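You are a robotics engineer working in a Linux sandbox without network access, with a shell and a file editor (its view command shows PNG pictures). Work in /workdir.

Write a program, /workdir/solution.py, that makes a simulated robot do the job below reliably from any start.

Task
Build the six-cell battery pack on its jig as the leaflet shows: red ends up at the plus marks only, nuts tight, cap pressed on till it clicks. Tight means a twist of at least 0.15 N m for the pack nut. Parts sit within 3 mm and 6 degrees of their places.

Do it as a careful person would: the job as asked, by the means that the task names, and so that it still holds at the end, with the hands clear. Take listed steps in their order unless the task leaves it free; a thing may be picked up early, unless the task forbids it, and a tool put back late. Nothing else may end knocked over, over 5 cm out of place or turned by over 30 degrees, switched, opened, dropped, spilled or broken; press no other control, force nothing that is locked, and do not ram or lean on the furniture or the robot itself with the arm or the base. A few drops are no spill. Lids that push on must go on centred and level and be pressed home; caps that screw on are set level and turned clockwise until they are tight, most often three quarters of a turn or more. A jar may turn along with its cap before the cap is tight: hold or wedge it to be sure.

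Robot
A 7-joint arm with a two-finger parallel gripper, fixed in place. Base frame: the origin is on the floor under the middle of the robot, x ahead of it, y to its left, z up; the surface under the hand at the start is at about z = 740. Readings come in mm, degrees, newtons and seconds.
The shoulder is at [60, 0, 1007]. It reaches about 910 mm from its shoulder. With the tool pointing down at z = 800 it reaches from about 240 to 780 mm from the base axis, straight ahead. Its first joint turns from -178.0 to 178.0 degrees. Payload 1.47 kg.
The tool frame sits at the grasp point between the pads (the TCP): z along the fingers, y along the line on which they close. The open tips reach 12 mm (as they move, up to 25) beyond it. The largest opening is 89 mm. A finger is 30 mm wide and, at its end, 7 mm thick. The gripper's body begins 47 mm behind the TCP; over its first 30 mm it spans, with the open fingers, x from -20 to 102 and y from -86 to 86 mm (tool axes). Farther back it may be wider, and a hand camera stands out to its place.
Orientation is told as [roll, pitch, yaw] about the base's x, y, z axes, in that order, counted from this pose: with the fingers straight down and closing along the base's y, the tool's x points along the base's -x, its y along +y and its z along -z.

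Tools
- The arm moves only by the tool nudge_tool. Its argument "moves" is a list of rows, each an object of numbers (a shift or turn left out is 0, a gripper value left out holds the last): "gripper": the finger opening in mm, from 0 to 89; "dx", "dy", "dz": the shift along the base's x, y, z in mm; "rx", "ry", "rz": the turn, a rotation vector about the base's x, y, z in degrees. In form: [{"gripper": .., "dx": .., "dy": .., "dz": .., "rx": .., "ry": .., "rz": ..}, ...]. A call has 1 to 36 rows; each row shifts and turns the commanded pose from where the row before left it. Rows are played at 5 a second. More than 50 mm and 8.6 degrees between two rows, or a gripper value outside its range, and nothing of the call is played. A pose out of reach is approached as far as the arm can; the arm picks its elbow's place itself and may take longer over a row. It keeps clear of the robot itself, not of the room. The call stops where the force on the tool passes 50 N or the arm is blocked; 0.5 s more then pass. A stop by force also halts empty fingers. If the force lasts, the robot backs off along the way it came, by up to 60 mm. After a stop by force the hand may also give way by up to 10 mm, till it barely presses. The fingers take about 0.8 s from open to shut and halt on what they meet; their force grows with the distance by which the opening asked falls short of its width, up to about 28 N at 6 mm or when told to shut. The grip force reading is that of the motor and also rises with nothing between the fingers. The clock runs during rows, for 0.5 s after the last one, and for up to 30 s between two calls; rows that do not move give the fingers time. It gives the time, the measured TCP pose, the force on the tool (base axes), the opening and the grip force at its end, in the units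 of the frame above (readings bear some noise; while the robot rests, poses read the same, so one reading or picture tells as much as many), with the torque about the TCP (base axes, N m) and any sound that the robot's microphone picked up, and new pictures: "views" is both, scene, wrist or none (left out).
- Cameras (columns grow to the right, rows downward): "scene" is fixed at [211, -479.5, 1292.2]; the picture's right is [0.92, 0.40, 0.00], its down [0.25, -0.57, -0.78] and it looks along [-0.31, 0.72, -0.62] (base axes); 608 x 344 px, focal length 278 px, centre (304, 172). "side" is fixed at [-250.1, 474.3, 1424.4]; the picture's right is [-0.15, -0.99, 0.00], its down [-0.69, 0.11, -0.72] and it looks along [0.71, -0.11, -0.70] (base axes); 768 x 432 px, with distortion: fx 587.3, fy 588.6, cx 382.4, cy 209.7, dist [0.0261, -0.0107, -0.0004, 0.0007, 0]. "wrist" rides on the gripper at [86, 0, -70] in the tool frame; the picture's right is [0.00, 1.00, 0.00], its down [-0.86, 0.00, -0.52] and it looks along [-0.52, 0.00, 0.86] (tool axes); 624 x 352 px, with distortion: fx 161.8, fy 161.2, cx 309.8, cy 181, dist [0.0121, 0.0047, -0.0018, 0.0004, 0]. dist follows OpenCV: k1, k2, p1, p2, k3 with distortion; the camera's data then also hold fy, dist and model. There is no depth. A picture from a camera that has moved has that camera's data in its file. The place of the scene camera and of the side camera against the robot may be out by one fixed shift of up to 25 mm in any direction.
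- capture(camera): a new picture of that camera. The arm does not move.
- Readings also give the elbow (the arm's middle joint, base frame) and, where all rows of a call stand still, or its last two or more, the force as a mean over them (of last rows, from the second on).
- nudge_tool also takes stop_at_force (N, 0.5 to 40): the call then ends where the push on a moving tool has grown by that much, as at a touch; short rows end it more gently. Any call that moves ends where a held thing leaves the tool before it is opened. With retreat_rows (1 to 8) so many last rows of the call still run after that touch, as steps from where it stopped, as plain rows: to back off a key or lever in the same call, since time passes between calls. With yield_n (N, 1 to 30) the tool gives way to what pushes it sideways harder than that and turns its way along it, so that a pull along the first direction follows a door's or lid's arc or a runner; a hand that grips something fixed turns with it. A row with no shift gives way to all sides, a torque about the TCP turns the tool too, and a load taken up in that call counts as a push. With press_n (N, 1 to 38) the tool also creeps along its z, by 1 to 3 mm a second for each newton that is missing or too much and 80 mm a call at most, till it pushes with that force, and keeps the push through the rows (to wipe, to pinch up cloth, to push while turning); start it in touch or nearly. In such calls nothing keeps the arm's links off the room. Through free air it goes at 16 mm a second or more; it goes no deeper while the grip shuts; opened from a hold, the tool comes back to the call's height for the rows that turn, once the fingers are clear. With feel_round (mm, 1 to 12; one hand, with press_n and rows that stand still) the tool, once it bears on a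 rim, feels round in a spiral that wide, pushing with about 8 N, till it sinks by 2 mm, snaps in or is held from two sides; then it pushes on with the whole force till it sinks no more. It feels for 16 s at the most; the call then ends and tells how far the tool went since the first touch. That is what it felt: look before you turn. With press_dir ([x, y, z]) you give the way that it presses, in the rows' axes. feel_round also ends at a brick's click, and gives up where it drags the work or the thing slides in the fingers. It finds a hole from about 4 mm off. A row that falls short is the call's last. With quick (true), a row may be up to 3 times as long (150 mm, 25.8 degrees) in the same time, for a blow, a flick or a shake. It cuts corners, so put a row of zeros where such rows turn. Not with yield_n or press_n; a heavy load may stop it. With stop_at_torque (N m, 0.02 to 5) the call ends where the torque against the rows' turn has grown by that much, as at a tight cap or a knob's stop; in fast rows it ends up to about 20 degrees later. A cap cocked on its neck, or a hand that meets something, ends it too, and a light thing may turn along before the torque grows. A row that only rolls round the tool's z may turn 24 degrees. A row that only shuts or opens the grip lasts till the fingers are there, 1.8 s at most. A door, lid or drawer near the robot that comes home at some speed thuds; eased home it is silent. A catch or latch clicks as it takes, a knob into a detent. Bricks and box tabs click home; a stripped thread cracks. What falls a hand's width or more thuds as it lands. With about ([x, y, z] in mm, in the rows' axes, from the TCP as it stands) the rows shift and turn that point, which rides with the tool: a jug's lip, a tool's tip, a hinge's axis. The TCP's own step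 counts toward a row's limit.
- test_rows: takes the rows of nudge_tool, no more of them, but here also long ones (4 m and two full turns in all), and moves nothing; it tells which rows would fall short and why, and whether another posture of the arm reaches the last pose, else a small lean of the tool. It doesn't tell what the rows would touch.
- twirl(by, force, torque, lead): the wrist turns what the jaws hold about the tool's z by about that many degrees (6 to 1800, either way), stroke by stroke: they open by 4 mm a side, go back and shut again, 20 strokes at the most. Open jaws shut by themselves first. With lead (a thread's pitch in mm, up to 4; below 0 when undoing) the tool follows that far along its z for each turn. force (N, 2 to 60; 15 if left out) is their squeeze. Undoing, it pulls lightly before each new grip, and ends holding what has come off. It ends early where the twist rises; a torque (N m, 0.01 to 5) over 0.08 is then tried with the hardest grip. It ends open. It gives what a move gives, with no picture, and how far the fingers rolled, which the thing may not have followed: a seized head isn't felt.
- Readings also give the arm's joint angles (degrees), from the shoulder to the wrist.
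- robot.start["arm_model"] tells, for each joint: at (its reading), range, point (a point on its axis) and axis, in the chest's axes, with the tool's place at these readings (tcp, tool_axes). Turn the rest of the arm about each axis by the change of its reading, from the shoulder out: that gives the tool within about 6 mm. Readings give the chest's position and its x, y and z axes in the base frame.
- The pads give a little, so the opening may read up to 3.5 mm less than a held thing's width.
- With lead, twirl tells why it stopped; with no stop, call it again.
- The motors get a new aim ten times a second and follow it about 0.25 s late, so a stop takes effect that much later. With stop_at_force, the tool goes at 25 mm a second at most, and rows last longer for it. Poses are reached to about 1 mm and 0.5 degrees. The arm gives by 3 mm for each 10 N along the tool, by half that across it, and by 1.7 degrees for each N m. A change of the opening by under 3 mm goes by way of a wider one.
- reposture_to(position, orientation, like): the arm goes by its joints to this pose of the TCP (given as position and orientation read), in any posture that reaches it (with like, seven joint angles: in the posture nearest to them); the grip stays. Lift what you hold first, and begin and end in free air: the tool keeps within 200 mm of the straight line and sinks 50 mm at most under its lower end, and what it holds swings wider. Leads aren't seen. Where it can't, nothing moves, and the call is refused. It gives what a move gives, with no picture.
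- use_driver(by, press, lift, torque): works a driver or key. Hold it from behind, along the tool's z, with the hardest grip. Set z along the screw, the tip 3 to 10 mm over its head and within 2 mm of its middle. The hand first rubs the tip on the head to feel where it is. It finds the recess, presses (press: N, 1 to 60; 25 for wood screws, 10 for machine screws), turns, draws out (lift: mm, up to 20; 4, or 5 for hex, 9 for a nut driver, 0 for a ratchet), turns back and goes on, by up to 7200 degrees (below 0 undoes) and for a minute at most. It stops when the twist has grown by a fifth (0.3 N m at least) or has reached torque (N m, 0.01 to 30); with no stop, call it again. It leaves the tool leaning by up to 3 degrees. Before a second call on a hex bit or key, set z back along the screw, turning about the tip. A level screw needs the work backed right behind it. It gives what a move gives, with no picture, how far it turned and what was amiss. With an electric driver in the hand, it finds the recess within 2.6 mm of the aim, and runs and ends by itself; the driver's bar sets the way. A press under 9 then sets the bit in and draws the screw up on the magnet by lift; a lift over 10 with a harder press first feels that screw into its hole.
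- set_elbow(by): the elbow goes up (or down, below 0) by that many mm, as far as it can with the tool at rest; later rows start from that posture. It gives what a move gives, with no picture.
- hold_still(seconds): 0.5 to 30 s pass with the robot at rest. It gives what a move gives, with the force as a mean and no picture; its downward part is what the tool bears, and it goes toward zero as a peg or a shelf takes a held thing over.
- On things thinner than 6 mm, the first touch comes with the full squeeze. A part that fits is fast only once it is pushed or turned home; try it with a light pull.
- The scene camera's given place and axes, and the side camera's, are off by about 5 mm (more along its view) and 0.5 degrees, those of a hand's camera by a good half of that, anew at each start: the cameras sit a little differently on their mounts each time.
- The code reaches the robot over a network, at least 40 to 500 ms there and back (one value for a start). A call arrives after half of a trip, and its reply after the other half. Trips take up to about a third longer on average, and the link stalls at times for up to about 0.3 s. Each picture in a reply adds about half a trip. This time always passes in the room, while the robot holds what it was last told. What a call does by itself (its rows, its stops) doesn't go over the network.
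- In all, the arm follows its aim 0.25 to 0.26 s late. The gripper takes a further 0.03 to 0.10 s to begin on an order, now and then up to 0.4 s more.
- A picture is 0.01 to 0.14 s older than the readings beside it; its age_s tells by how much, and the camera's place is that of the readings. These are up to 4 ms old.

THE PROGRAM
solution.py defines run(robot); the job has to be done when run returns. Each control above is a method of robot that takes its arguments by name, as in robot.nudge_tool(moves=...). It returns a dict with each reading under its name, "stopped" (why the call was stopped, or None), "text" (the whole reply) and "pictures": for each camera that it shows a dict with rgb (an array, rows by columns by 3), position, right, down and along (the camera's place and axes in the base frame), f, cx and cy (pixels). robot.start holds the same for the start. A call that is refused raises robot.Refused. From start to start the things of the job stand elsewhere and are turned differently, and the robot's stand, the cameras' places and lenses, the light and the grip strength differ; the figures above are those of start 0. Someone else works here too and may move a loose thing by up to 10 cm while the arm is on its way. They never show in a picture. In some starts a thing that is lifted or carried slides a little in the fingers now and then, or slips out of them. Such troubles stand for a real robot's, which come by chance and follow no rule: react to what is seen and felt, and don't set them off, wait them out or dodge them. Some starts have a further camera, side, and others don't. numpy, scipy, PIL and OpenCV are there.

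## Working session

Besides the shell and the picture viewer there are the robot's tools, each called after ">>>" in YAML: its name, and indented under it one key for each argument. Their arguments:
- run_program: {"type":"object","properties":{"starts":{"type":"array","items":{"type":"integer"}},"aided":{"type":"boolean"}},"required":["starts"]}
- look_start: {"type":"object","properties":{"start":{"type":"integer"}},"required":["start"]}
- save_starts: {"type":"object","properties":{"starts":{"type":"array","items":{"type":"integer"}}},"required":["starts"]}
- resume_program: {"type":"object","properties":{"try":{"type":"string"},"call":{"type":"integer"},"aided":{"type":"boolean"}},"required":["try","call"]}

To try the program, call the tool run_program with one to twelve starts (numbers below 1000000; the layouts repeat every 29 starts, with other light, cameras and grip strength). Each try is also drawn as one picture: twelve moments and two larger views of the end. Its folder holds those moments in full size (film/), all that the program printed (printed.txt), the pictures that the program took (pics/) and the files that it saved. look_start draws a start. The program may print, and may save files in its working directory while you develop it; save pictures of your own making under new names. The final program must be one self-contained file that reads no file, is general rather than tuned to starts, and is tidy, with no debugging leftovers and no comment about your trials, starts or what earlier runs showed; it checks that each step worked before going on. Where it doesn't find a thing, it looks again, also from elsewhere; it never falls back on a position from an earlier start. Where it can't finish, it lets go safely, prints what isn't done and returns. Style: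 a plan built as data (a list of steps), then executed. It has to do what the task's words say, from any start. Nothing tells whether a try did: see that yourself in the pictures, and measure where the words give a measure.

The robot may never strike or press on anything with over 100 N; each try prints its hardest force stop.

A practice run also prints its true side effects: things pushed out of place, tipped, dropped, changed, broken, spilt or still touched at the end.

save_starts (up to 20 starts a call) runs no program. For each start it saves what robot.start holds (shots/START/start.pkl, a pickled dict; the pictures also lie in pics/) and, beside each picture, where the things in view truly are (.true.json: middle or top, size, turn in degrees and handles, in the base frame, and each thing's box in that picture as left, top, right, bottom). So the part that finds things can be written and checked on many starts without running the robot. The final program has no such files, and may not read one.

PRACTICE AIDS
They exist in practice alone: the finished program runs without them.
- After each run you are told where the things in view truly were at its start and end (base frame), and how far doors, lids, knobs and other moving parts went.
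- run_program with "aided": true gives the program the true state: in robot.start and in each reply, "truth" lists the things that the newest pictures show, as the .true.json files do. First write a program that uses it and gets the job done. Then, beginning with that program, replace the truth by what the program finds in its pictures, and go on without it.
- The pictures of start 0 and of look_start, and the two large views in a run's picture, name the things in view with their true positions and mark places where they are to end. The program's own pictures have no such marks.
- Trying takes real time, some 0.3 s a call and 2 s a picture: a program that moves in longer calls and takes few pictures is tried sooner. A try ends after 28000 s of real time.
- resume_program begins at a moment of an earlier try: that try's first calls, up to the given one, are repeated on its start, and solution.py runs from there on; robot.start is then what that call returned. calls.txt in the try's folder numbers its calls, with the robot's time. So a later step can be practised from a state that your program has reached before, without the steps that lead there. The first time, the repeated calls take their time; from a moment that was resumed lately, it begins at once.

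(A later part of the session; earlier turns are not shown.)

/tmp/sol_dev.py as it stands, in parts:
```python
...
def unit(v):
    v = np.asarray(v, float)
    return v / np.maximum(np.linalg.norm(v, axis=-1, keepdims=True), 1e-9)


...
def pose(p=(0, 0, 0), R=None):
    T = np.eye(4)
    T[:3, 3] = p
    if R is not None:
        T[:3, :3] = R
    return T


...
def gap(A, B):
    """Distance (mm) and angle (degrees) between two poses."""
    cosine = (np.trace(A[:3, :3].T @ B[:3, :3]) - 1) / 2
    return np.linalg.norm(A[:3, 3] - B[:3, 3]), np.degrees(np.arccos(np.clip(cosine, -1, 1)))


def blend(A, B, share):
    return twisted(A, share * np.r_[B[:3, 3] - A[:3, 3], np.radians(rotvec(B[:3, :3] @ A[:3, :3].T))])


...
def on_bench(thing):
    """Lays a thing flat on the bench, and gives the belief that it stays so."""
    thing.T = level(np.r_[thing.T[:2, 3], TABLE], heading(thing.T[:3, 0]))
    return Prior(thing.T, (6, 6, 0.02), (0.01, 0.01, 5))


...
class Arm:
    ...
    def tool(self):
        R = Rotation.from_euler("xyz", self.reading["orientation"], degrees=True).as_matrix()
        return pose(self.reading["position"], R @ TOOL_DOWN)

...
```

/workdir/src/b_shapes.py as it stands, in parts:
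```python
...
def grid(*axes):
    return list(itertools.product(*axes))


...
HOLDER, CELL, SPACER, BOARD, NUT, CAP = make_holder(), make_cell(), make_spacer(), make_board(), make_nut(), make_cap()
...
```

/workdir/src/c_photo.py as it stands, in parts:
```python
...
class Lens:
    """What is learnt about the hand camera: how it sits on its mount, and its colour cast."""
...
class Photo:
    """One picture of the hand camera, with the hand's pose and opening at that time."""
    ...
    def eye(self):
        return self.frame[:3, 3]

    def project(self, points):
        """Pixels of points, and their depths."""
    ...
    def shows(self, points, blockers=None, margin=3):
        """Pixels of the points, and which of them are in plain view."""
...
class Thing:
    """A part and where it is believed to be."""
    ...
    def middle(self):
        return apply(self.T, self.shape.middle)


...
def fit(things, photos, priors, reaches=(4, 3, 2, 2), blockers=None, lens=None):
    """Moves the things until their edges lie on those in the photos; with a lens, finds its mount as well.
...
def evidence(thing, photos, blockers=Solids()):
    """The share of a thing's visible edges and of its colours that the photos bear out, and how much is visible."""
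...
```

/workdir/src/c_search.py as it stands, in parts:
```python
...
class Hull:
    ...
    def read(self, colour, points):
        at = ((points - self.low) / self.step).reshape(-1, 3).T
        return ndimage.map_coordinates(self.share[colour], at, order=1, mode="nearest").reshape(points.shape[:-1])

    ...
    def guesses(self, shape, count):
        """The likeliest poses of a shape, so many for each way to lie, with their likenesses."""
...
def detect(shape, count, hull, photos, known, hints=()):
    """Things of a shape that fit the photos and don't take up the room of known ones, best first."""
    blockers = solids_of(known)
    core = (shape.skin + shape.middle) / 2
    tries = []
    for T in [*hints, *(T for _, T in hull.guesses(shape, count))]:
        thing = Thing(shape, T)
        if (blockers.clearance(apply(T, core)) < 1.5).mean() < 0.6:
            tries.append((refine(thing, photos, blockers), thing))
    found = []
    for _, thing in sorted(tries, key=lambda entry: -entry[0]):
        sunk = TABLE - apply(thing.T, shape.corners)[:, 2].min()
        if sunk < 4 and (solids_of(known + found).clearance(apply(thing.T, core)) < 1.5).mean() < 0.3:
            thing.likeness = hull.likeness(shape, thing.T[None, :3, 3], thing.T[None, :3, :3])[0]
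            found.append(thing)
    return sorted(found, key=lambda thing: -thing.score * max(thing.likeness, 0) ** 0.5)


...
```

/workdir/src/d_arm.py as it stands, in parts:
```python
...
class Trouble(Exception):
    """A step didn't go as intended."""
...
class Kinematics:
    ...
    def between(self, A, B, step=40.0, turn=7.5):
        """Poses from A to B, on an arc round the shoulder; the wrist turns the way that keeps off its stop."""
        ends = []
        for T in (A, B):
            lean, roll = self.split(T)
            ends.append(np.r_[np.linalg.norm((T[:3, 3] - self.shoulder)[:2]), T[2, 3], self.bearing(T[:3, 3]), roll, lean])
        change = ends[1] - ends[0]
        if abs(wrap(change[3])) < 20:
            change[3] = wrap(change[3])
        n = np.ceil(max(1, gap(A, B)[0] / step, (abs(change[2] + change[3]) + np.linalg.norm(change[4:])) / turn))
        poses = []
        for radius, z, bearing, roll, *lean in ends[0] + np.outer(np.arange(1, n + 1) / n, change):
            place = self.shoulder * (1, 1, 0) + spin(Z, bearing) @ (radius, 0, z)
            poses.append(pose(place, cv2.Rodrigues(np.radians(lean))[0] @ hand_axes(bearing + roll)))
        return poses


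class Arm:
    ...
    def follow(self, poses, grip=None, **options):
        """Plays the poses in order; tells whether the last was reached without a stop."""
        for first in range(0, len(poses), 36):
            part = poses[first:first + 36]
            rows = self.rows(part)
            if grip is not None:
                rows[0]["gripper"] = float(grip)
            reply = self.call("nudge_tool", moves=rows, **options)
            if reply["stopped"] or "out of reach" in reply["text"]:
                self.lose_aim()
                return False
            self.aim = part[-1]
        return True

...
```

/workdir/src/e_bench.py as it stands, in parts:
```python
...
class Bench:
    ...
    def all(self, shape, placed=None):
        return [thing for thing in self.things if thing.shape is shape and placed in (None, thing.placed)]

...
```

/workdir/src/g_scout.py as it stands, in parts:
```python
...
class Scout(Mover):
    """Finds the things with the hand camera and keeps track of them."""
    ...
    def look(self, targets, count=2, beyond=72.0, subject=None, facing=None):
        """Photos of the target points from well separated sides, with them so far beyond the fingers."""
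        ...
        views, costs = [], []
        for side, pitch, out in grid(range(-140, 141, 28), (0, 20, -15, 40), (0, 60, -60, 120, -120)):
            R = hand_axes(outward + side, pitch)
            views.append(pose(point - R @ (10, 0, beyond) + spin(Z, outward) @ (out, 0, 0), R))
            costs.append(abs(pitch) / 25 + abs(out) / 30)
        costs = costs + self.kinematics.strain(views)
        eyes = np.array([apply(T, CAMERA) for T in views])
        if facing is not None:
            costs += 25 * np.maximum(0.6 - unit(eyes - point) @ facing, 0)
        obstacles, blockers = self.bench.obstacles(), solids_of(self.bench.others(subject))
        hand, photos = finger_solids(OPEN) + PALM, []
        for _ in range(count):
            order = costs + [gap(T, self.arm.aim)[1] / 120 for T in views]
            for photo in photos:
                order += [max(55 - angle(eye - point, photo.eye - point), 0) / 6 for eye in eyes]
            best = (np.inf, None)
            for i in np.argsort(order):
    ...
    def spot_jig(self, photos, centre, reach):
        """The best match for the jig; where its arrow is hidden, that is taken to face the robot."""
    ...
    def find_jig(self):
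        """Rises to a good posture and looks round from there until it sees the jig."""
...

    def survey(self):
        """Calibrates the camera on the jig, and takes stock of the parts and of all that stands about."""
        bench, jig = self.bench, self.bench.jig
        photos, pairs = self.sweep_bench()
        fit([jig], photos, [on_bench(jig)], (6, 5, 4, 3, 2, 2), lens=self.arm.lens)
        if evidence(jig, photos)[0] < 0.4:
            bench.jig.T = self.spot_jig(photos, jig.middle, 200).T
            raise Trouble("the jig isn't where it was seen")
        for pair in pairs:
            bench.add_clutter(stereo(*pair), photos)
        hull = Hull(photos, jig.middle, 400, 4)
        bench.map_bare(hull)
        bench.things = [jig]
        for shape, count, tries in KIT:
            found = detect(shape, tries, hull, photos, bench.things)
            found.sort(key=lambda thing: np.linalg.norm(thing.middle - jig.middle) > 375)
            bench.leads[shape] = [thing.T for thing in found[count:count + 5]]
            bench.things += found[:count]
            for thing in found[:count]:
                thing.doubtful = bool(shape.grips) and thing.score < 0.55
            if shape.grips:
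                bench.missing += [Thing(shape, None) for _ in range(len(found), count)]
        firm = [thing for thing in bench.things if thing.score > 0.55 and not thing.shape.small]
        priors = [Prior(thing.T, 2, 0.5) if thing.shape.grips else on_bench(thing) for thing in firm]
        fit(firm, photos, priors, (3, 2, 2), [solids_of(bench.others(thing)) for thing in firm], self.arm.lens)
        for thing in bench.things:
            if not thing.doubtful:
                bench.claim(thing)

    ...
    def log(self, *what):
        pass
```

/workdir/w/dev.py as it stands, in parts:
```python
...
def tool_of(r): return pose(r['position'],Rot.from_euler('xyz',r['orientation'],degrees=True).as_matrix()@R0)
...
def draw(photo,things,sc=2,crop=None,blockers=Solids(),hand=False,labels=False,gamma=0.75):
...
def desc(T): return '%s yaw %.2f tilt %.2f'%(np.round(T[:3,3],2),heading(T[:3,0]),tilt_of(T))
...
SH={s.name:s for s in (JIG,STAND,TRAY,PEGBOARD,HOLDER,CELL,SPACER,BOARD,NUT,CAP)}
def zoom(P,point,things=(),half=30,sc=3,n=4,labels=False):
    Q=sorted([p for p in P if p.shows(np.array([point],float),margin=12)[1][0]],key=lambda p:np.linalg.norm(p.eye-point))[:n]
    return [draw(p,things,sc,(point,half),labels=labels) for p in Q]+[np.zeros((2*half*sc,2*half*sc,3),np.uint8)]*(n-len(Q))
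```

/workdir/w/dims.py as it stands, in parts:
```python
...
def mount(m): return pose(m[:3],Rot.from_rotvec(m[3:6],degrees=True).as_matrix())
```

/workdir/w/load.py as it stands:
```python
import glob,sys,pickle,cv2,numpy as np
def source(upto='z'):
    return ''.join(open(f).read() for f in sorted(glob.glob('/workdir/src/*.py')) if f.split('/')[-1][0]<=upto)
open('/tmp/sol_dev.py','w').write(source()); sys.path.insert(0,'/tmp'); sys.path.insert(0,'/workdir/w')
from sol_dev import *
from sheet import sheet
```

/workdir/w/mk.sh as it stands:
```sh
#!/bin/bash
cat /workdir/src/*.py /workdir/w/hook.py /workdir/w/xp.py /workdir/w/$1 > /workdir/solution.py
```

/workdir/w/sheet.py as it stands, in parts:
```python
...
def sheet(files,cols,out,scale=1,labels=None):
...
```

>>> run_program:
  starts: [5,14,19,7]
  aided: true

```text
start 5: the program ran to its end; ended at 156 s after 72 calls; force stops 0; side effects: none; picture: runs/018_start5/film.png
truly, at the start (base frame, mm): cell holder middle [505.0, 554.0, 783.0], turned -53.0 degrees; battery cell middle [277.0, 498.0, 780.0], turned -45.0 degrees; battery cell middle [230.0, 400.0, 775.0], turned -40.0 degrees; battery cell middle [287.0, 602.0, 775.0], turned 176.0 degrees; battery cell middle [351.0, 498.0, 780.0], turned -45.0 degrees; battery cell middle [248.0, 562.0, 775.0], turned 141.0 degrees; battery cell middle [387.0, 535.0, 780.0], turned -45.0 degrees; cell spacer middle [386.0, 331.0, 760.0], turned -37.0 degrees; contact board middle [453.0, 170.0, 752.0], turned 157.0 degrees; pack nut middle [493.0, 321.0, 746.0], turned 168.0 degrees; pack nut middle [616.0, 335.0, 746.0], turned 117.0 degrees; connector cap middle [595.0, 265.0, 747.0], turned -115.0 degrees; red motor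 arm middle [635.0, 44.0, 770.0], turned -45.0 degrees; yellow motor arm middle [681.0, 90.0, 770.0], turned -45.0 degrees; yellow motor arm middle [727.0, -48.0, 770.0], turned -45.0 degrees; yellow propeller middle [734.0, 143.0, 750.0], turned -47.0 degrees
truly, at the end (base frame, mm): cell holder middle [505.0, 554.0, 783.0], turned -53.0 degrees; battery cell middle [277.0, 498.0, 780.0], turned -45.0 degrees; battery cell middle [230.0, 400.0, 775.0], turned -40.0 degrees; battery cell middle [287.0, 602.0, 775.0], turned 176.0 degrees; battery cell middle [351.0, 498.0, 780.0], turned -45.0 degrees; battery cell middle [248.0, 562.0, 775.0], turned 141.0 degrees; battery cell middle [387.0, 535.0, 780.0], turned -45.0 degrees; cell spacer middle [386.0, 331.0, 760.0], turned -37.0 degrees; contact board middle [453.0, 170.0, 752.0], turned 157.0 degrees; pack nut middle [493.0, 321.0, 746.0], turned 168.0 degrees; pack nut middle [616.0, 335.0, 746.0], turned 117.0 degrees; connector cap middle [595.0, 265.0, 747.0], turned -115.0 degrees; nut board middle [659.0, 272.0, 747.0], turned -42.0 degrees; red propeller middle [780.0, 189.0, 750.0], turned -39.0 degrees; yellow propeller middle [734.0, 143.0, 750.0], turned -47.0 degrees; pack parts board middle [367.0, 306.0, 747.0], turned -37.0 degrees

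start 14: the program ran to its end; ended at 1194 s after 533 calls; force stops 0; side effects: none; picture: runs/018_start14/film.png
truly, at the start (base frame, mm): cell holder middle [428.0, 518.0, 783.0], turned -41.0 degrees; battery cell middle [170.0, 534.0, 780.0], turned -43.0 degrees; battery cell middle [127.0, 473.0, 775.0], turned -87.0 degrees; battery cell middle [71.0, 520.0, 775.0], turned -116.0 degrees; battery cell middle [244.0, 536.0, 780.0], turned -43.0 degrees; battery cell middle [279.0, 720.0, 775.0], turned -28.0 degrees; battery cell middle [279.0, 574.0, 780.0], turned -43.0 degrees; cell spacer middle [309.0, 360.0, 760.0], turned -48.0 degrees; contact board middle [263.0, 319.0, 763.0], turned -48.0 degrees; pack nut middle [341.0, 404.0, 752.0], turned 59.0 degrees; pack nut middle [546.0, 449.0, 746.0], turned -36.0 degrees; connector cap middle [427.0, 288.0, 748.0], turned -105.0 degrees; pack parts board middle [286.0, 339.0, 747.0], turned -48.0 degrees; cell stand middle [225.0, 554.0, 750.0], turned -43.0 degrees
truly, at the end (base frame, mm): cell holder middle [428.0, 518.0, 783.0], turned -41.0 degrees; battery cell middle [170.0, 534.0, 780.0], turned -43.0 degrees; battery cell middle [127.0, 473.0, 775.0], turned -87.0 degrees; battery cell middle [71.0, 520.0, 775.0], turned -116.0 degrees; battery cell middle [244.0, 536.0, 780.0], turned -43.0 degrees; battery cell middle [279.0, 720.0, 775.0], turned -28.0 degrees; battery cell middle [279.0, 574.0, 780.0], turned -43.0 degrees; cell spacer middle [309.0, 360.0, 760.0], turned -48.0 degrees; contact board middle [263.0, 319.0, 763.0], turned -48.0 degrees; pack nut middle [341.0, 404.0, 752.0], turned 59.0 degrees; pack nut middle [546.0, 449.0, 746.0],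 turned -36.0 degrees; connector cap middle [427.0, 288.0, 748.0], turned -105.0 degrees; pack parts board middle [286.0, 339.0, 747.0], turned -48.0 degrees
a move ended early: the pose is out of reach
a move ended early: the pose is out of reach
a move ended early: the pose is out of reach
a move ended early: the pose is out of reach
nudge_tool was refused: row 1 steps farther than a row can; nothing moved
a move ended early: the pose is out of reach
a move ended early: the pose is out of reach

start 19: the program ran to its end; ended at 256 s after 112 calls; force stops 0; side effects: none; picture: runs/018_start19/film.png
truly, at the start (base frame, mm): cell holder middle [538.0, -56.0, 783.0], turned -78.0 degrees; battery cell middle [372.0, 150.0, 780.0], turned -90.0 degrees; battery cell middle [375.0, 41.0, 775.0], turned -34.0 degrees; battery cell middle [321.0, 160.0, 775.0], turned -28.0 degrees; battery cell middle [423.0, 98.0, 780.0], turned -90.0 degrees; battery cell middle [476.0, 150.0, 780.0], turned -90.0 degrees; battery cell middle [475.0, 98.0, 780.0], turned -90.0 degrees; cell spacer middle [301.0, -78.0, 760.0], turned -91.0 degrees; contact board middle [201.0, -39.0, 751.0], turned 89.0 degrees; pack nut middle [379.0, -148.0, 748.0], turned 124.0 degrees; pack nut middle [466.0, -121.0, 751.0], turned -75.0 degrees; connector cap middle [226.0, -270.0, 748.0], turned 81.0 degrees; cell stand middle [423.0, 124.0, 750.0], turned -90.0 degrees; battery pack leaflet middle [696.0, 50.0, 873.0], turned -93.0 degrees; pack parts board middle [270.0, -78.0, 747.0], turned -91.0 degrees; black plug middle [385.0, 310.0, 747.0], turned -90.0 degrees
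truly, at the end (base frame, mm): cell holder middle [538.0, -56.0, 783.0], turned -78.0 degrees; battery cell middle [372.0, 150.0, 780.0], turned -90.0 degrees; battery cell middle [375.0, 41.0, 775.0], turned -34.0 degrees; battery cell middle [321.0, 160.0, 775.0], turned -28.0 degrees; battery cell middle [423.0, 98.0, 780.0], turned -90.0 degrees; battery cell middle [476.0, 150.0, 780.0], turned -90.0 degrees; battery cell middle [475.0, 98.0, 780.0], turned -90.0 degrees; cell spacer middle [301.0, -78.0, 760.0], turned -91.0 degrees; contact board middle [201.0, -39.0, 751.0], turned 89.0 degrees; pack nut middle [379.0, -148.0, 748.0], turned 124.0 degrees; pack nut middle [466.0, -121.0, 751.0], turned -75.0 degrees; connector cap middle [226.0, -270.0, 748.0], turned 81.0 degrees; pack parts board middle [270.0, -78.0, 747.0], turned -91.0 degrees; nut board middle [400.0, -242.0, 747.0], turned -90.0 degrees; red motor arm middle [280.0, -418.0, 770.0], turned -90.0 degrees; yellow motor arm middle [345.0, -418.0, 770.0], turned -90.0 degrees

start 7: the program ran to its end; ended at 185 s after 76 calls; force stops 0; side effects: none; picture: runs/018_start7/film.png
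truly, at the start (base frame, mm): cell holder middle [503.0, 440.0, 783.0], turned -52.0 degrees; battery cell middle [275.0, 404.0, 780.0], turned -40.0 degrees; battery cell middle [388.0, 357.0, 775.0], turned -105.0 degrees; battery cell middle [265.0, 479.0, 775.0], turned -1.0 degrees; battery cell middle [348.0, 411.0, 780.0], turned -40.0 degrees; battery cell middle [432.0, 548.0, 775.0], turned -25.0 degrees; battery cell middle [382.0, 451.0, 780.0], turned -40.0 degrees; cell spacer middle [402.0, 244.0, 760.0], turned -41.0 degrees; contact board middle [361.0, 197.0, 763.0], turned -41.0 degrees; pack nut middle [697.0, 291.0, 746.0], turned 18.0 degrees; pack nut middle [635.0, 297.0, 746.0], turned 63.0 degrees; connector cap middle [580.0, 81.0, 748.0], turned 72.0 degrees; pack parts board middle [382.0, 220.0, 747.0], turned -41.0 degrees; nut board middle [595.0, 182.0, 747.0], turned -45.0 degrees; red motor arm middle [635.0, -27.0, 770.0], turned -45.0 degrees; yellow motor arm middle [681.0, 19.0, 770.0], turned -45.0 degrees
truly, at the end (base frame, mm): cell holder middle [503.0, 440.0, 783.0], turned -52.0 degrees; battery cell middle [275.0, 404.0, 780.0], turned -40.0 degrees; battery cell middle [388.0, 357.0, 775.0], turned -105.0 degrees; battery cell middle [265.0, 479.0, 775.0], turned -1.0 degrees; battery cell middle [348.0, 411.0, 780.0], turned -40.0 degrees; battery cell middle [432.0, 548.0, 775.0], turned -25.0 degrees; battery cell middle [382.0, 451.0, 780.0], turned -40.0 degrees; cell spacer middle [402.0, 244.0, 760.0], turned -41.0 degrees; contact board middle [361.0, 197.0, 763.0], turned -41.0 degrees; pack nut middle [697.0, 291.0, 746.0], turned 18.0 degrees; pack nut middle [635.0, 297.0, 746.0], turned 63.0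 degrees; connector cap middle [580.0, 81.0, 748.0], turned 72.0 degrees; nut board middle [595.0, 182.0, 747.0], turned -45.0 degrees; red propeller middle [780.0, 118.0, 750.0], turned -39.0 degrees; yellow propeller middle [734.0, 72.0, 750.0], turned -47.0 degrees; battery pack leaflet middle [657.0, 572.0, 873.0], turned -50.0 degrees
```

```bash
cd /workdir/runs; for s in 5 19 7; do echo == $s; cut -c1-170 018_start$s/notes.txt | sed 's/examine //; s/dyaw //g; s/tilt //g'; done; echo; sed 's/examine //; s/dyaw //g; s/tilt //g' 018_start14/notes.txt | cut -c1-150 | head -22
```

```text
== 5
[('jig', np.float64(0.96)), ('holder', np.float64(0.71)), ('spacer', np.float64(0.88)), ('board', np.float64(0.65)), ('cell', np.float64(0.81)), ('cell', np.float64(0.81)
33 cell [278. 499. 781.] 0.58/0.90 d[0.9 0.5 1.1] 0 180/180 | 0.35/0.84 FALSE
37 holder [506. 555. 784.] 0.74/0.67 d[0.6 1.  1. ] 180 0/0
43 board [454. 171. 752.] 0.69/1.44 d[ 0.4  1.  -0. ] 0 12/13
48 cell [231. 400. 775.] 0.79/0.79 d[1.3 0.6 0.3] 0 0/0
53 cell [388. 535. 781.] 0.72/1.02 d[1.6 0.1 0.4] 0 180/180
60 cap [596. 266. 747.] 0.52/0.38 d[0.4 0.7 0.1] -179 90/90
66 nut [495. 322. 747.] 0.69/1.75 d[1.2 0.8 0.6] 0 0/0
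72 nut [618. 336. 747.] 0.66/1.91 d[1.2 0.8 0.7] 0 0/0
doubts []
== 19
[('jig', np.float64(1.17)), ('holder', np.float64(0.75)), ('spacer', np.float64(0.92)), ('board', np.float64(0.69)), ('cell', np.float64(0.83)), ('cell', np.float64(0.75)
36 nut [ 346. -379.  753.] 
50 nut [ 94.  49. 751.] 
57 nut [ 94. -48. 753.] 0.42/1.43 FALSE | 0.41/1.47 FALSE | 0.42/1.24 FALSE
63 nut [ 37. -54. 750.] 0.48/1.33 FALSE | 0.43/1.29 FALSE | 0.39/1.07 FALSE
69 nut [ 89. -51. 746.] 0.50/1.24 FALSE | 0.48/1.32 FALSE | 0.41/1.44 FALSE
74 holder [539. -56. 784.] 0.61/0.61 d[ 0.8 -0.4  1.1] -180 0/0 | 0.35/0.48 FALSE
80 board [202. -39. 752.] 0.76/1.46 d[ 0.6 -0.2  0.3] -0 12/12
86 cell [322. 160. 775.] 0.75/0.81 d[ 1.2 -0.2 -0. ] 0 0/0
92 cell [424.  98. 781.] 0.80/0.97 d[ 1.2 -0.3  0.6] 0 180/180
100 cap [ 227. -270.  748.] 0.72/0.70 d[ 0.8 -0.4 -0.1] -1 0/0
106 nut [ 380. -149.  748.] 0.64/1.64 d[ 1.  -0.7 -0.2] 0 12/14
112 nut [ 90. -51. 745.] 0.54/1.14 FALSE | 0.47/1.41 FALSE | 0.40/1.47 FALSE
doubts []
== 7
[('jig', np.float64(0.96)), ('holder', np.float64(0.69)), ('spacer', np.float64(0.79)), ('board', np.float64(0.69)), ('cell', np.float64(0.74)), ('cell', np.float64(0.58)
33 cell [274. 405. 782.] 0.77/0.99 d[-0.5  0.6  0.7] 0 180/180
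39 cap [579.  81. 748.] 0.73/0.67 d[-1.1  0.4 -0.4] -1 0/0
44 holder [502. 440. 784.] 0.85/0.75 d[-0.7  0.3  0.5] 180 0/0
51 board [361. 197. 764.] 0.83/1.57 d[-0.2  0.1  0.6] 0 0/0
56 cell [387. 357. 775.] 0.72/0.79 d[-0.5  0.   0.1] 0 0/0
62 cell [431. 548. 775.] 0.77/0.77 d[-0.9  0.4  0.2] 0 0/0
nudge_tool was refused: row 1 steps farther than a row can; nothing moved
69 nut [634. 297. 747.] 0.67/1.89 d[-0.9 -0.3  0.3] 0 0/0
75 nut [697. 291. 747.] 0.69/1.90 d[-1.2  0.2  0.3] 0 0/0
doubts []

[('jig', np.float64(0.8)), ('holder', np.float64(0.25)), ('spacer', np.float64(0.33)), ('board', np.float64(0.25)), ('cell', np.float64(0.79)), ('cell
33 holder [398. 490. 757.] 
47 holder [446. 539. 755.] 
52 holder [148.  56. 752.] 
56 holder [166. 109. 760.] 
61 holder [ 58. 168. 787.] 
75 spacer [308. 359. 756.] 0.46/0.70 d[-5.9  0.   1.7] 179 0/0
80 board [258. 315. 764.] 0.44/1.21 d[-2.7 -3.5 -1.5] -0 0/0
94 cap [430. 292. 748.] 
107 cap [661. 241. 749.] 
113 cap [675. 228. 751.] 
119 cap [696. 215. 747.] 
126 cap [564.  49. 757.] 
133 cap [694. 212. 760.] 
140 board [260. 316. 761.] 0.47/1.25 d[-0.6 -5.2 -1.6] -0 0/0
145 cell [123. 469. 775.] 
158 cell [278. 700. 786.] 
163 cell [537. 606. 768.] 
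169 cell [507. 620. 788.] 
174 cell [524. 605. 777.] 
178 cell [651. 251. 757.] 
182 cell [544.  55. 752.] 
```

```bash
cd /workdir/w && cat >> dev.py <<'E'
def photos_at(run,idx,mount=None):
    L=pickle.load(open(run+'/log.pkl','rb')); lens=Lens(); out=[]; last=None
    if mount is not None: lens.mount=mount
    for i,(t,r) in enumerate(L):
        if 'position' in r: last=r
        if i in idx and 'wrist' in r.get('pictures',{}):
            p=Photo(r['pictures']['wrist'],tool_of(last),last['gripper_width'],lens); p.tag=t; p.reply=r; p.i=i; out.append(p)
    return out,lens
E
cat > t8.py <<'E'
from dev import *
run='../runs/018_start14'
P,lens=photos_at(run,range(0,30)); th,mount,cl=pickle.load(open(run+'/world.pkl','rb')); print(mount[:3,3],[p.i for p in P],desc(th[0][1]))
S=Scout.__new__(Scout); j=S.spot_jig(P[:1],(400,100,740),520); print(desc(j.T),j.score)
Q=P[-12:]; ims=[draw(Q[6],[j],2,(j.middle,100))]
fit([j],Q,[on_bench(j)],(6,5,4,3,2,2),lens=lens); print(desc(j.T),evidence(j,Q),lens.mount[:3,3]); ims.append(draw(Q[6],[j],2,(j.middle,100)))
lens.mount=np.eye(4); j=S.spot_jig(Q,j.middle,200); print(desc(j.T),j.score)
fit([j],Q,[on_bench(j)],(6,5,4,3,2,2),lens=lens); print(desc(j.T),evidence(j,Q),lens.mount[:3,3]); ims.append(draw(Q[6],[j],2,(j.middle,100)))
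sheet(ims,3,'a.png')
E
python3 t8.py; ls -la ../runs/018_start14/log.pkl; df -h /workdir | tail -1
```

```text
[-2.44747953 -0.18951957 -1.02598346] [0, 4, 6, 9, 11, 13, 15, 17, 19, 22, 24, 27, 29] [373.8  430.67 740.  ] yaw -45.05 tilt 0.00
[375.7  427.13 739.78] yaw -45.27 tilt 0.01 0.8022177334967497
[373.66 430.61 740.  ] yaw -45.05 tilt 0.00 (np.float64(0.5317618322065643), np.float64(0.6280353200883002), np.float64(1760.1075317549594)) [-2.51649549  0.51530086 -1.37463887]
[377.85 434.48 738.41] yaw -41.76 tilt 0.01 0.5309519867951427
[377.76 434.68 740.  ] yaw -45.05 tilt 0.00 (np.float64(0.787537096325276), np.float64(0.8614190687361419), np.float64(1763.6293867486625)) [ 3.14247456  0.5623263  -1.49899271]
-rw-r--r-- 1 agent agent 144346455 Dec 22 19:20 ../runs/018_start14/log.pkl
/dev/vda        252G  2.4G   79G   3% /
```

View /workdir/w/a.png

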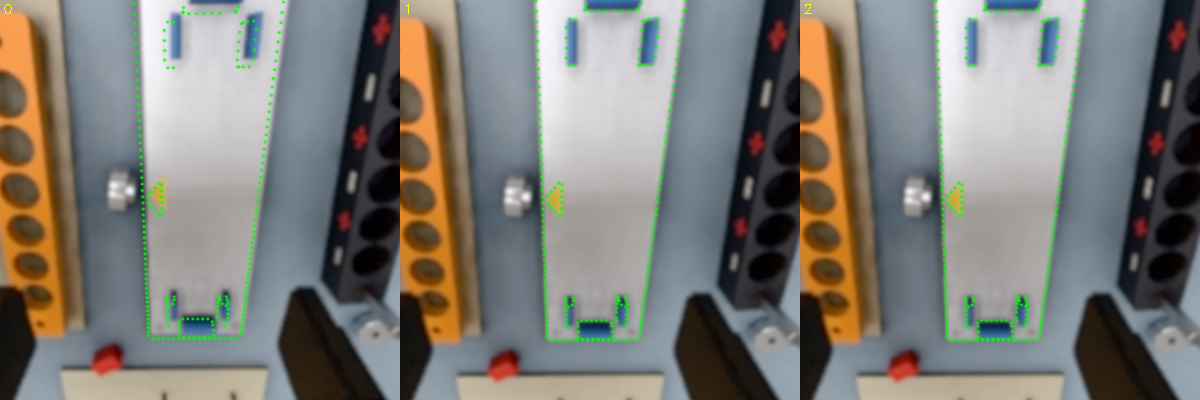

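```bash
cd /workdir/w && cat > t8.py <<'E'
from dev import *
ims=[]
for run,name,idx,c in (('018_start5','nut',range(61,67),None),('018_start5','cap',range(54,61),None),('018_start19','nut',range(0,34),(466,-121,751))):
    th,mount,cl=pickle.load(open('../runs/'+run+'/world.pkl','rb')); P,lens=photos_at('../runs/'+run,idx,mount)
    t=[Thing(SH[n],T) for n,T in th if n==name][0]
    if c: ims+=zoom(P,np.array(c,float),[],half=18,sc=6,n=6)
    else: ims+=zoom(P,t.middle,[],half=18,sc=6,n=3)+zoom(P,t.middle,[t],half=18,sc=6,n=3)
sheet(ims,6,'a.png')
E
python3 t8.py
```

```text
(no output)
```

View /workdir/w/a.png

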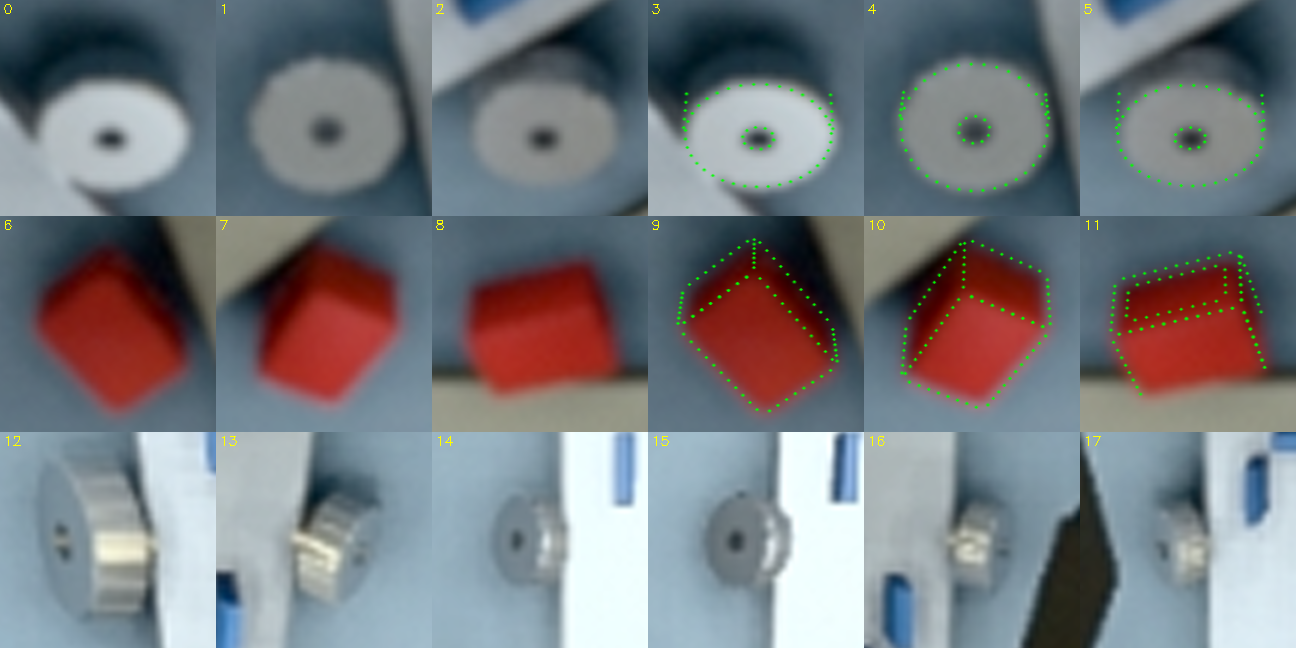

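```bash
cd /workdir/w && cat > t8.py <<'E'
from dev import *
ims=[]
th,mount,cl=pickle.load(open('../runs/018_start5/world.pkl','rb')); P,lens=photos_at('../runs/018_start5',range(0,73),mount)
t=[Thing(SH[n],T) for n,T in th if n=='cap'][0]
Q=sorted([p for p in P if p.shows(t.middle[None],margin=10)[1][0]],key=lambda p:np.linalg.norm(p.eye-t.middle))[:12]
for p in Q:
    u,v=p.project(t.middle)[0]; im=cv2.getRectSubPix(p.rgb,(30,30),(float(u),float(v)))[:,:,0].astype(np.float32)
    im=cv2.resize(np.clip((im-20)*2,0,255).astype(np.uint8),None,fx=7,fy=7,interpolation=cv2.INTER_CUBIC)
    im=cv2.cvtColor(im,cv2.COLOR_GRAY2BGR); cv2.putText(im,'%.2f'%(unit(p.eye-t.middle)@-t.T[:3,2]),(40,14),0,.5,(0,255,0)); ims.append(im)
sheet(ims,6,'a.png')
E
python3 t8.py
```

```text
(no output)
```

View /workdir/w/a.png

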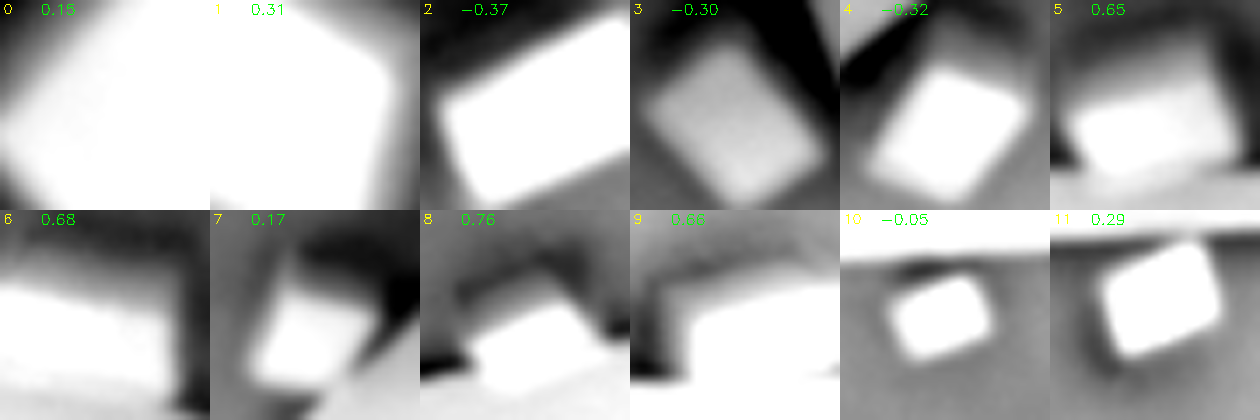

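```bash
cd /workdir && python3 - <<'E'
p='src/g_scout.py'; s=open(p).read()
s=s.replace('''        fit([jig], photos, [on_bench(jig)], (6, 5, 4, 3, 2, 2), lens=self.arm.lens)
        if evidence(jig, photos)[0] < 0.4:
            bench.jig.T = self.spot_jig(photos, jig.middle, 200).T
            raise Trouble("the jig isn't where it was seen")
''','''        self.calibrate(photos)
''')
s=s.replace('''    def survey(self):''','''    def calibrate(self, photos):
        """Finds the jig's place and the camera's mount together, from several first guesses."""
        jig, lens, tries = self.bench.jig, self.arm.lens, []
        start = self.spot_jig(photos, jig.middle, 220).T
        for x, y in grid((-5, 0, 5), (-3, 3)):
            jig.T, lens.mount = start @ pose((x, y, 0)), np.eye(4)
            fit([jig], photos, [on_bench(jig)], (8, 6, 5, 4, 3, 2, 2), lens=lens)
            tries.append((evidence(jig, photos)[0], jig.T, lens.mount))
        jig.score, jig.T, lens.mount = max(tries, key=lambda entry: entry[0])
        if jig.score < 0.5:
            raise Trouble("the jig isn't seen clearly")

    def survey(self):''')
s=s.replace("costs += 25 * np.maximum(0.6 - unit(eyes - point) @ facing, 0)","costs += 25 * np.maximum(0.75 - unit(eyes - point) @ facing, 0)")
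open(p,'w').write(s)
p='src/c_search.py'; s=open(p).read()
s=s.replace('''        if sunk < 4 and (solids''','''        if sunk < 4 and np.linalg.norm(thing.middle[:2]) > 160 and (solids''')
open(p,'w').write(s)
p='src/d_arm.py'; s=open(p).read()
s=s.replace('''        n = np.ceil(max(1, gap(A, B)[0] / step, (abs(change[2] + change[3]) + np.linalg.norm(change[4:])) / turn))
''','''        length = np.linalg.norm([*change[:2], np.radians(change[2]) * max(ends[0][0], ends[1][0])])
        n = np.ceil(max(1, length / step, (abs(change[2] + change[3]) + np.linalg.norm(change[4:])) / turn))
''')
s=s.replace('''        for first in range(0, len(poses), 36):
            part''','''        n = int(np.ceil(max(np.divide(gap(self.aim, poses[0]), (48, 8.2)))))
        poses = [blend(self.aim, poses[0], k / n) for k in range(1, n)] + poses
        for first in range(0, len(poses), 36):
            part''')
open(p,'w').write(s)
E
cat > w/e14.py <<'E'
def experiment(spy):
    S=Scout(spy)
    S.find_jig(); S.survey()
    tr={}
    for _,r in spy.log:
        for t in r.get('truth',[]): tr[tuple(t['centre'])]=t
    for t in tr.values():
        c=np.array(t['centre'])
        if t['name']=='connector cap' and t['tilt']>20:
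            cap=S.bench.all(CAP)[0]; spy.tag='cap'
            for sg in (1,-1):
                S.look(c[None],1,55,cap,sg*cap.T[:3,2])
        if t['name']=='pack nut' and t['tilt']>10:
            print(t['centre'],t['yaw'],t['tilt']); spy.tag='nut'; S.look(c[None],3)
    _pickle.dump(([(th.shape.name,th.T) for th in S.bench.things],S.arm.lens.mount,S.bench.clutter),open('world.pkl','wb'))
E
w/mk.sh e14.py && python3 -c "import solution"; rm runs/018_start14/log.pkl
```

```text
(no output)
```

>>> run_program:
  starts: [5,14,19]
  aided: true

```text
start 5: the program ran to its end; ended at 80 s after 34 calls; force stops 0; side effects: none; picture: runs/019_start5/film.png
truly, at the start (base frame, mm): cell holder middle [505.0, 554.0, 783.0], turned -53.0 degrees; battery cell middle [277.0, 498.0, 780.0], turned -45.0 degrees; battery cell middle [230.0, 400.0, 775.0], turned -40.0 degrees; battery cell middle [287.0, 602.0, 775.0], turned 176.0 degrees; battery cell middle [351.0, 498.0, 780.0], turned -45.0 degrees; battery cell middle [248.0, 562.0, 775.0], turned 141.0 degrees; battery cell middle [387.0, 535.0, 780.0], turned -45.0 degrees; cell spacer middle [386.0, 331.0, 760.0], turned -37.0 degrees; contact board middle [453.0, 170.0, 752.0], turned 157.0 degrees; pack nut middle [493.0, 321.0, 746.0], turned 168.0 degrees; pack nut middle [616.0, 335.0, 746.0], turned 117.0 degrees; connector cap middle [595.0, 265.0, 747.0], turned -115.0 degrees; red motor arm middle [635.0, 44.0, 770.0], turned -45.0 degrees; yellow motor arm middle [681.0, 90.0, 770.0], turned -45.0 degrees; yellow motor arm middle [727.0, -48.0, 770.0], turned -45.0 degrees; yellow propeller middle [734.0, 143.0, 750.0], turned -47.0 degrees
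truly, at the end (base frame, mm): cell holder middle [505.0, 554.0, 783.0], turned -53.0 degrees; battery cell middle [277.0, 498.0, 780.0], turned -45.0 degrees; battery cell middle [230.0, 400.0, 775.0], turned -40.0 degrees; battery cell middle [287.0, 602.0, 775.0], turned 176.0 degrees; battery cell middle [351.0, 498.0, 780.0], turned -45.0 degrees; battery cell middle [248.0, 562.0, 775.0], turned 141.0 degrees; battery cell middle [387.0, 535.0, 780.0], turned -45.0 degrees; cell spacer middle [386.0, 331.0, 760.0], turned -37.0 degrees; contact board middle [453.0, 170.0, 752.0], turned 157.0 degrees; pack nut middle [493.0, 321.0, 746.0], turned 168.0 degrees; pack nut middle [616.0, 335.0, 746.0], turned 117.0 degrees; connector cap middle [497.0, 262.0, 747.0], turned -133.0 degrees; nut board middle [659.0, 272.0, 747.0], turned -42.0 degrees; yellow propeller middle [734.0, 143.0, 750.0], turned -47.0 degrees; red propeller middle [780.0, 189.0, 750.0], turned -39.0 degrees; yellow motor arm middle [681.0, 90.0, 770.0], turned -45.0 degrees

start 14: the program ran to its end; ended at 84 s after 37 calls; force stops 0; side effects: none; picture: runs/019_start14/film.png
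truly, at the start (base frame, mm): cell holder middle [428.0, 518.0, 783.0], turned -41.0 degrees; battery cell middle [170.0, 534.0, 780.0], turned -43.0 degrees; battery cell middle [127.0, 473.0, 775.0], turned -87.0 degrees; battery cell middle [71.0, 520.0, 775.0], turned -116.0 degrees; battery cell middle [244.0, 536.0, 780.0], turned -43.0 degrees; battery cell middle [279.0, 720.0, 775.0], turned -28.0 degrees; battery cell middle [279.0, 574.0, 780.0], turned -43.0 degrees; cell spacer middle [309.0, 360.0, 760.0], turned -48.0 degrees; contact board middle [263.0, 319.0, 763.0], turned -48.0 degrees; pack nut middle [341.0, 404.0, 752.0], turned 59.0 degrees; pack nut middle [546.0, 449.0, 746.0], turned -36.0 degrees; connector cap middle [427.0, 288.0, 748.0], turned -105.0 degrees; pack parts board middle [286.0, 339.0, 747.0], turned -48.0 degrees; cell stand middle [225.0, 554.0, 750.0], turned -43.0 degrees
truly, at the end (base frame, mm): cell holder middle [428.0, 518.0, 783.0], turned -41.0 degrees; battery cell middle [170.0, 534.0, 780.0], turned -43.0 degrees; battery cell middle [127.0, 473.0, 775.0], turned -87.0 degrees; battery cell middle [71.0, 520.0, 775.0], turned -116.0 degrees; battery cell middle [244.0, 536.0, 780.0], turned -43.0 degrees; battery cell middle [279.0, 720.0, 775.0], turned -28.0 degrees; battery cell middle [279.0, 574.0, 780.0], turned -43.0 degrees; cell spacer middle [309.0, 360.0, 760.0], turned -48.0 degrees; contact board middle [263.0, 319.0, 763.0], turned -48.0 degrees; pack nut middle [341.0, 404.0, 752.0], turned 59.0 degrees; pack nut middle [546.0, 449.0, 746.0], turned -36.0 degrees; connector cap middle [427.0, 288.0, 748.0], turned -105.0 degrees; pack parts board middle [286.0, 339.0, 747.0], turned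 -48.0 degrees; cell stand middle [225.0, 554.0, 750.0], turned -43.0 degrees; nut board middle [489.0, 288.0, 747.0], turned -45.0 degrees; battery pack leaflet middle [634.0, 596.0, 873.0], turned -38.0 degrees
[341.0, 404.0, 752.0] 59.0 90

start 19: the program ran to its end; ended at 102 s after 44 calls; force stops 0; side effects: none; picture: runs/019_start19/film.png
truly, at the start (base frame, mm): cell holder middle [538.0, -56.0, 783.0], turned -78.0 degrees; battery cell middle [372.0, 150.0, 780.0], turned -90.0 degrees; battery cell middle [375.0, 41.0, 775.0], turned -34.0 degrees; battery cell middle [321.0, 160.0, 775.0], turned -28.0 degrees; battery cell middle [423.0, 98.0, 780.0], turned -90.0 degrees; battery cell middle [476.0, 150.0, 780.0], turned -90.0 degrees; battery cell middle [475.0, 98.0, 780.0], turned -90.0 degrees; cell spacer middle [301.0, -78.0, 760.0], turned -91.0 degrees; contact board middle [201.0, -39.0, 751.0], turned 89.0 degrees; pack nut middle [379.0, -148.0, 748.0], turned 124.0 degrees; pack nut middle [466.0, -121.0, 751.0], turned -75.0 degrees; connector cap middle [226.0, -270.0, 748.0], turned 81.0 degrees; cell stand middle [423.0, 124.0, 750.0], turned -90.0 degrees; battery pack leaflet middle [696.0, 50.0, 873.0], turned -93.0 degrees; pack parts board middle [270.0, -78.0, 747.0], turned -91.0 degrees; black plug middle [385.0, 310.0, 747.0], turned -90.0 degrees
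truly, at the end (base frame, mm): cell holder middle [538.0, -56.0, 783.0], turned -78.0 degrees; battery cell middle [372.0, 150.0, 780.0], turned -90.0 degrees; battery cell middle [375.0, 41.0, 775.0], turned -34.0 degrees; battery cell middle [321.0, 160.0, 775.0], turned -28.0 degrees; battery cell middle [423.0, 98.0, 780.0], turned -90.0 degrees; battery cell middle [476.0, 150.0, 780.0], turned -90.0 degrees; battery cell middle [475.0, 98.0, 780.0], turned -90.0 degrees; cell spacer middle [301.0, -78.0, 760.0], turned -91.0 degrees; contact board middle [201.0, -39.0, 751.0], turned 89.0 degrees; pack nut middle [379.0, -148.0, 748.0], turned 124.0 degrees; pack nut middle [466.0, -121.0, 751.0], turned -75.0 degrees; connector cap middle [226.0, -270.0, 748.0], turned 81.0 degrees; pack parts board middle [270.0, -78.0, 747.0], turned -91.0 degrees; nut board middle [400.0, -242.0, 747.0], turned -90.0 degrees; cell stand middle [423.0, 124.0, 750.0], turned -90.0 degrees; battery pack leaflet middle [696.0, 50.0, 873.0], turned -93.0 degrees
[379.0, -148.0, 748.0] 124.0 14
[466.0, -121.0, 751.0] -75.0 49
```

```bash
cd /workdir/w && cat > t8.py <<'E'
from dev import *
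ims=[]
for s,tag,c in ((5,'cap',(595,265,747)),(14,'nut',(341,404,752)),(19,'nut',(466,-121,751))):
    run='../runs/019_start%d'%s
    th,mount,cl=pickle.load(open(run+'/world.pkl','rb')); P,lens=photos_at(run,range(28,80),mount)
    Q=[p for p in P if p.tag==tag]; c=np.array(c,float)
    Q=sorted(Q,key=lambda p:np.linalg.norm(p.tool[:3,3]-c))[:3]
    ims+=[draw(p,[],6,(c,20),gamma=0.6) for p in Q]
    if tag=='cap': ims+=[ims[-1]*0]*2
sheet(ims,5,'a.png')
E
python3 t8.py
```

```text
(no output)
```

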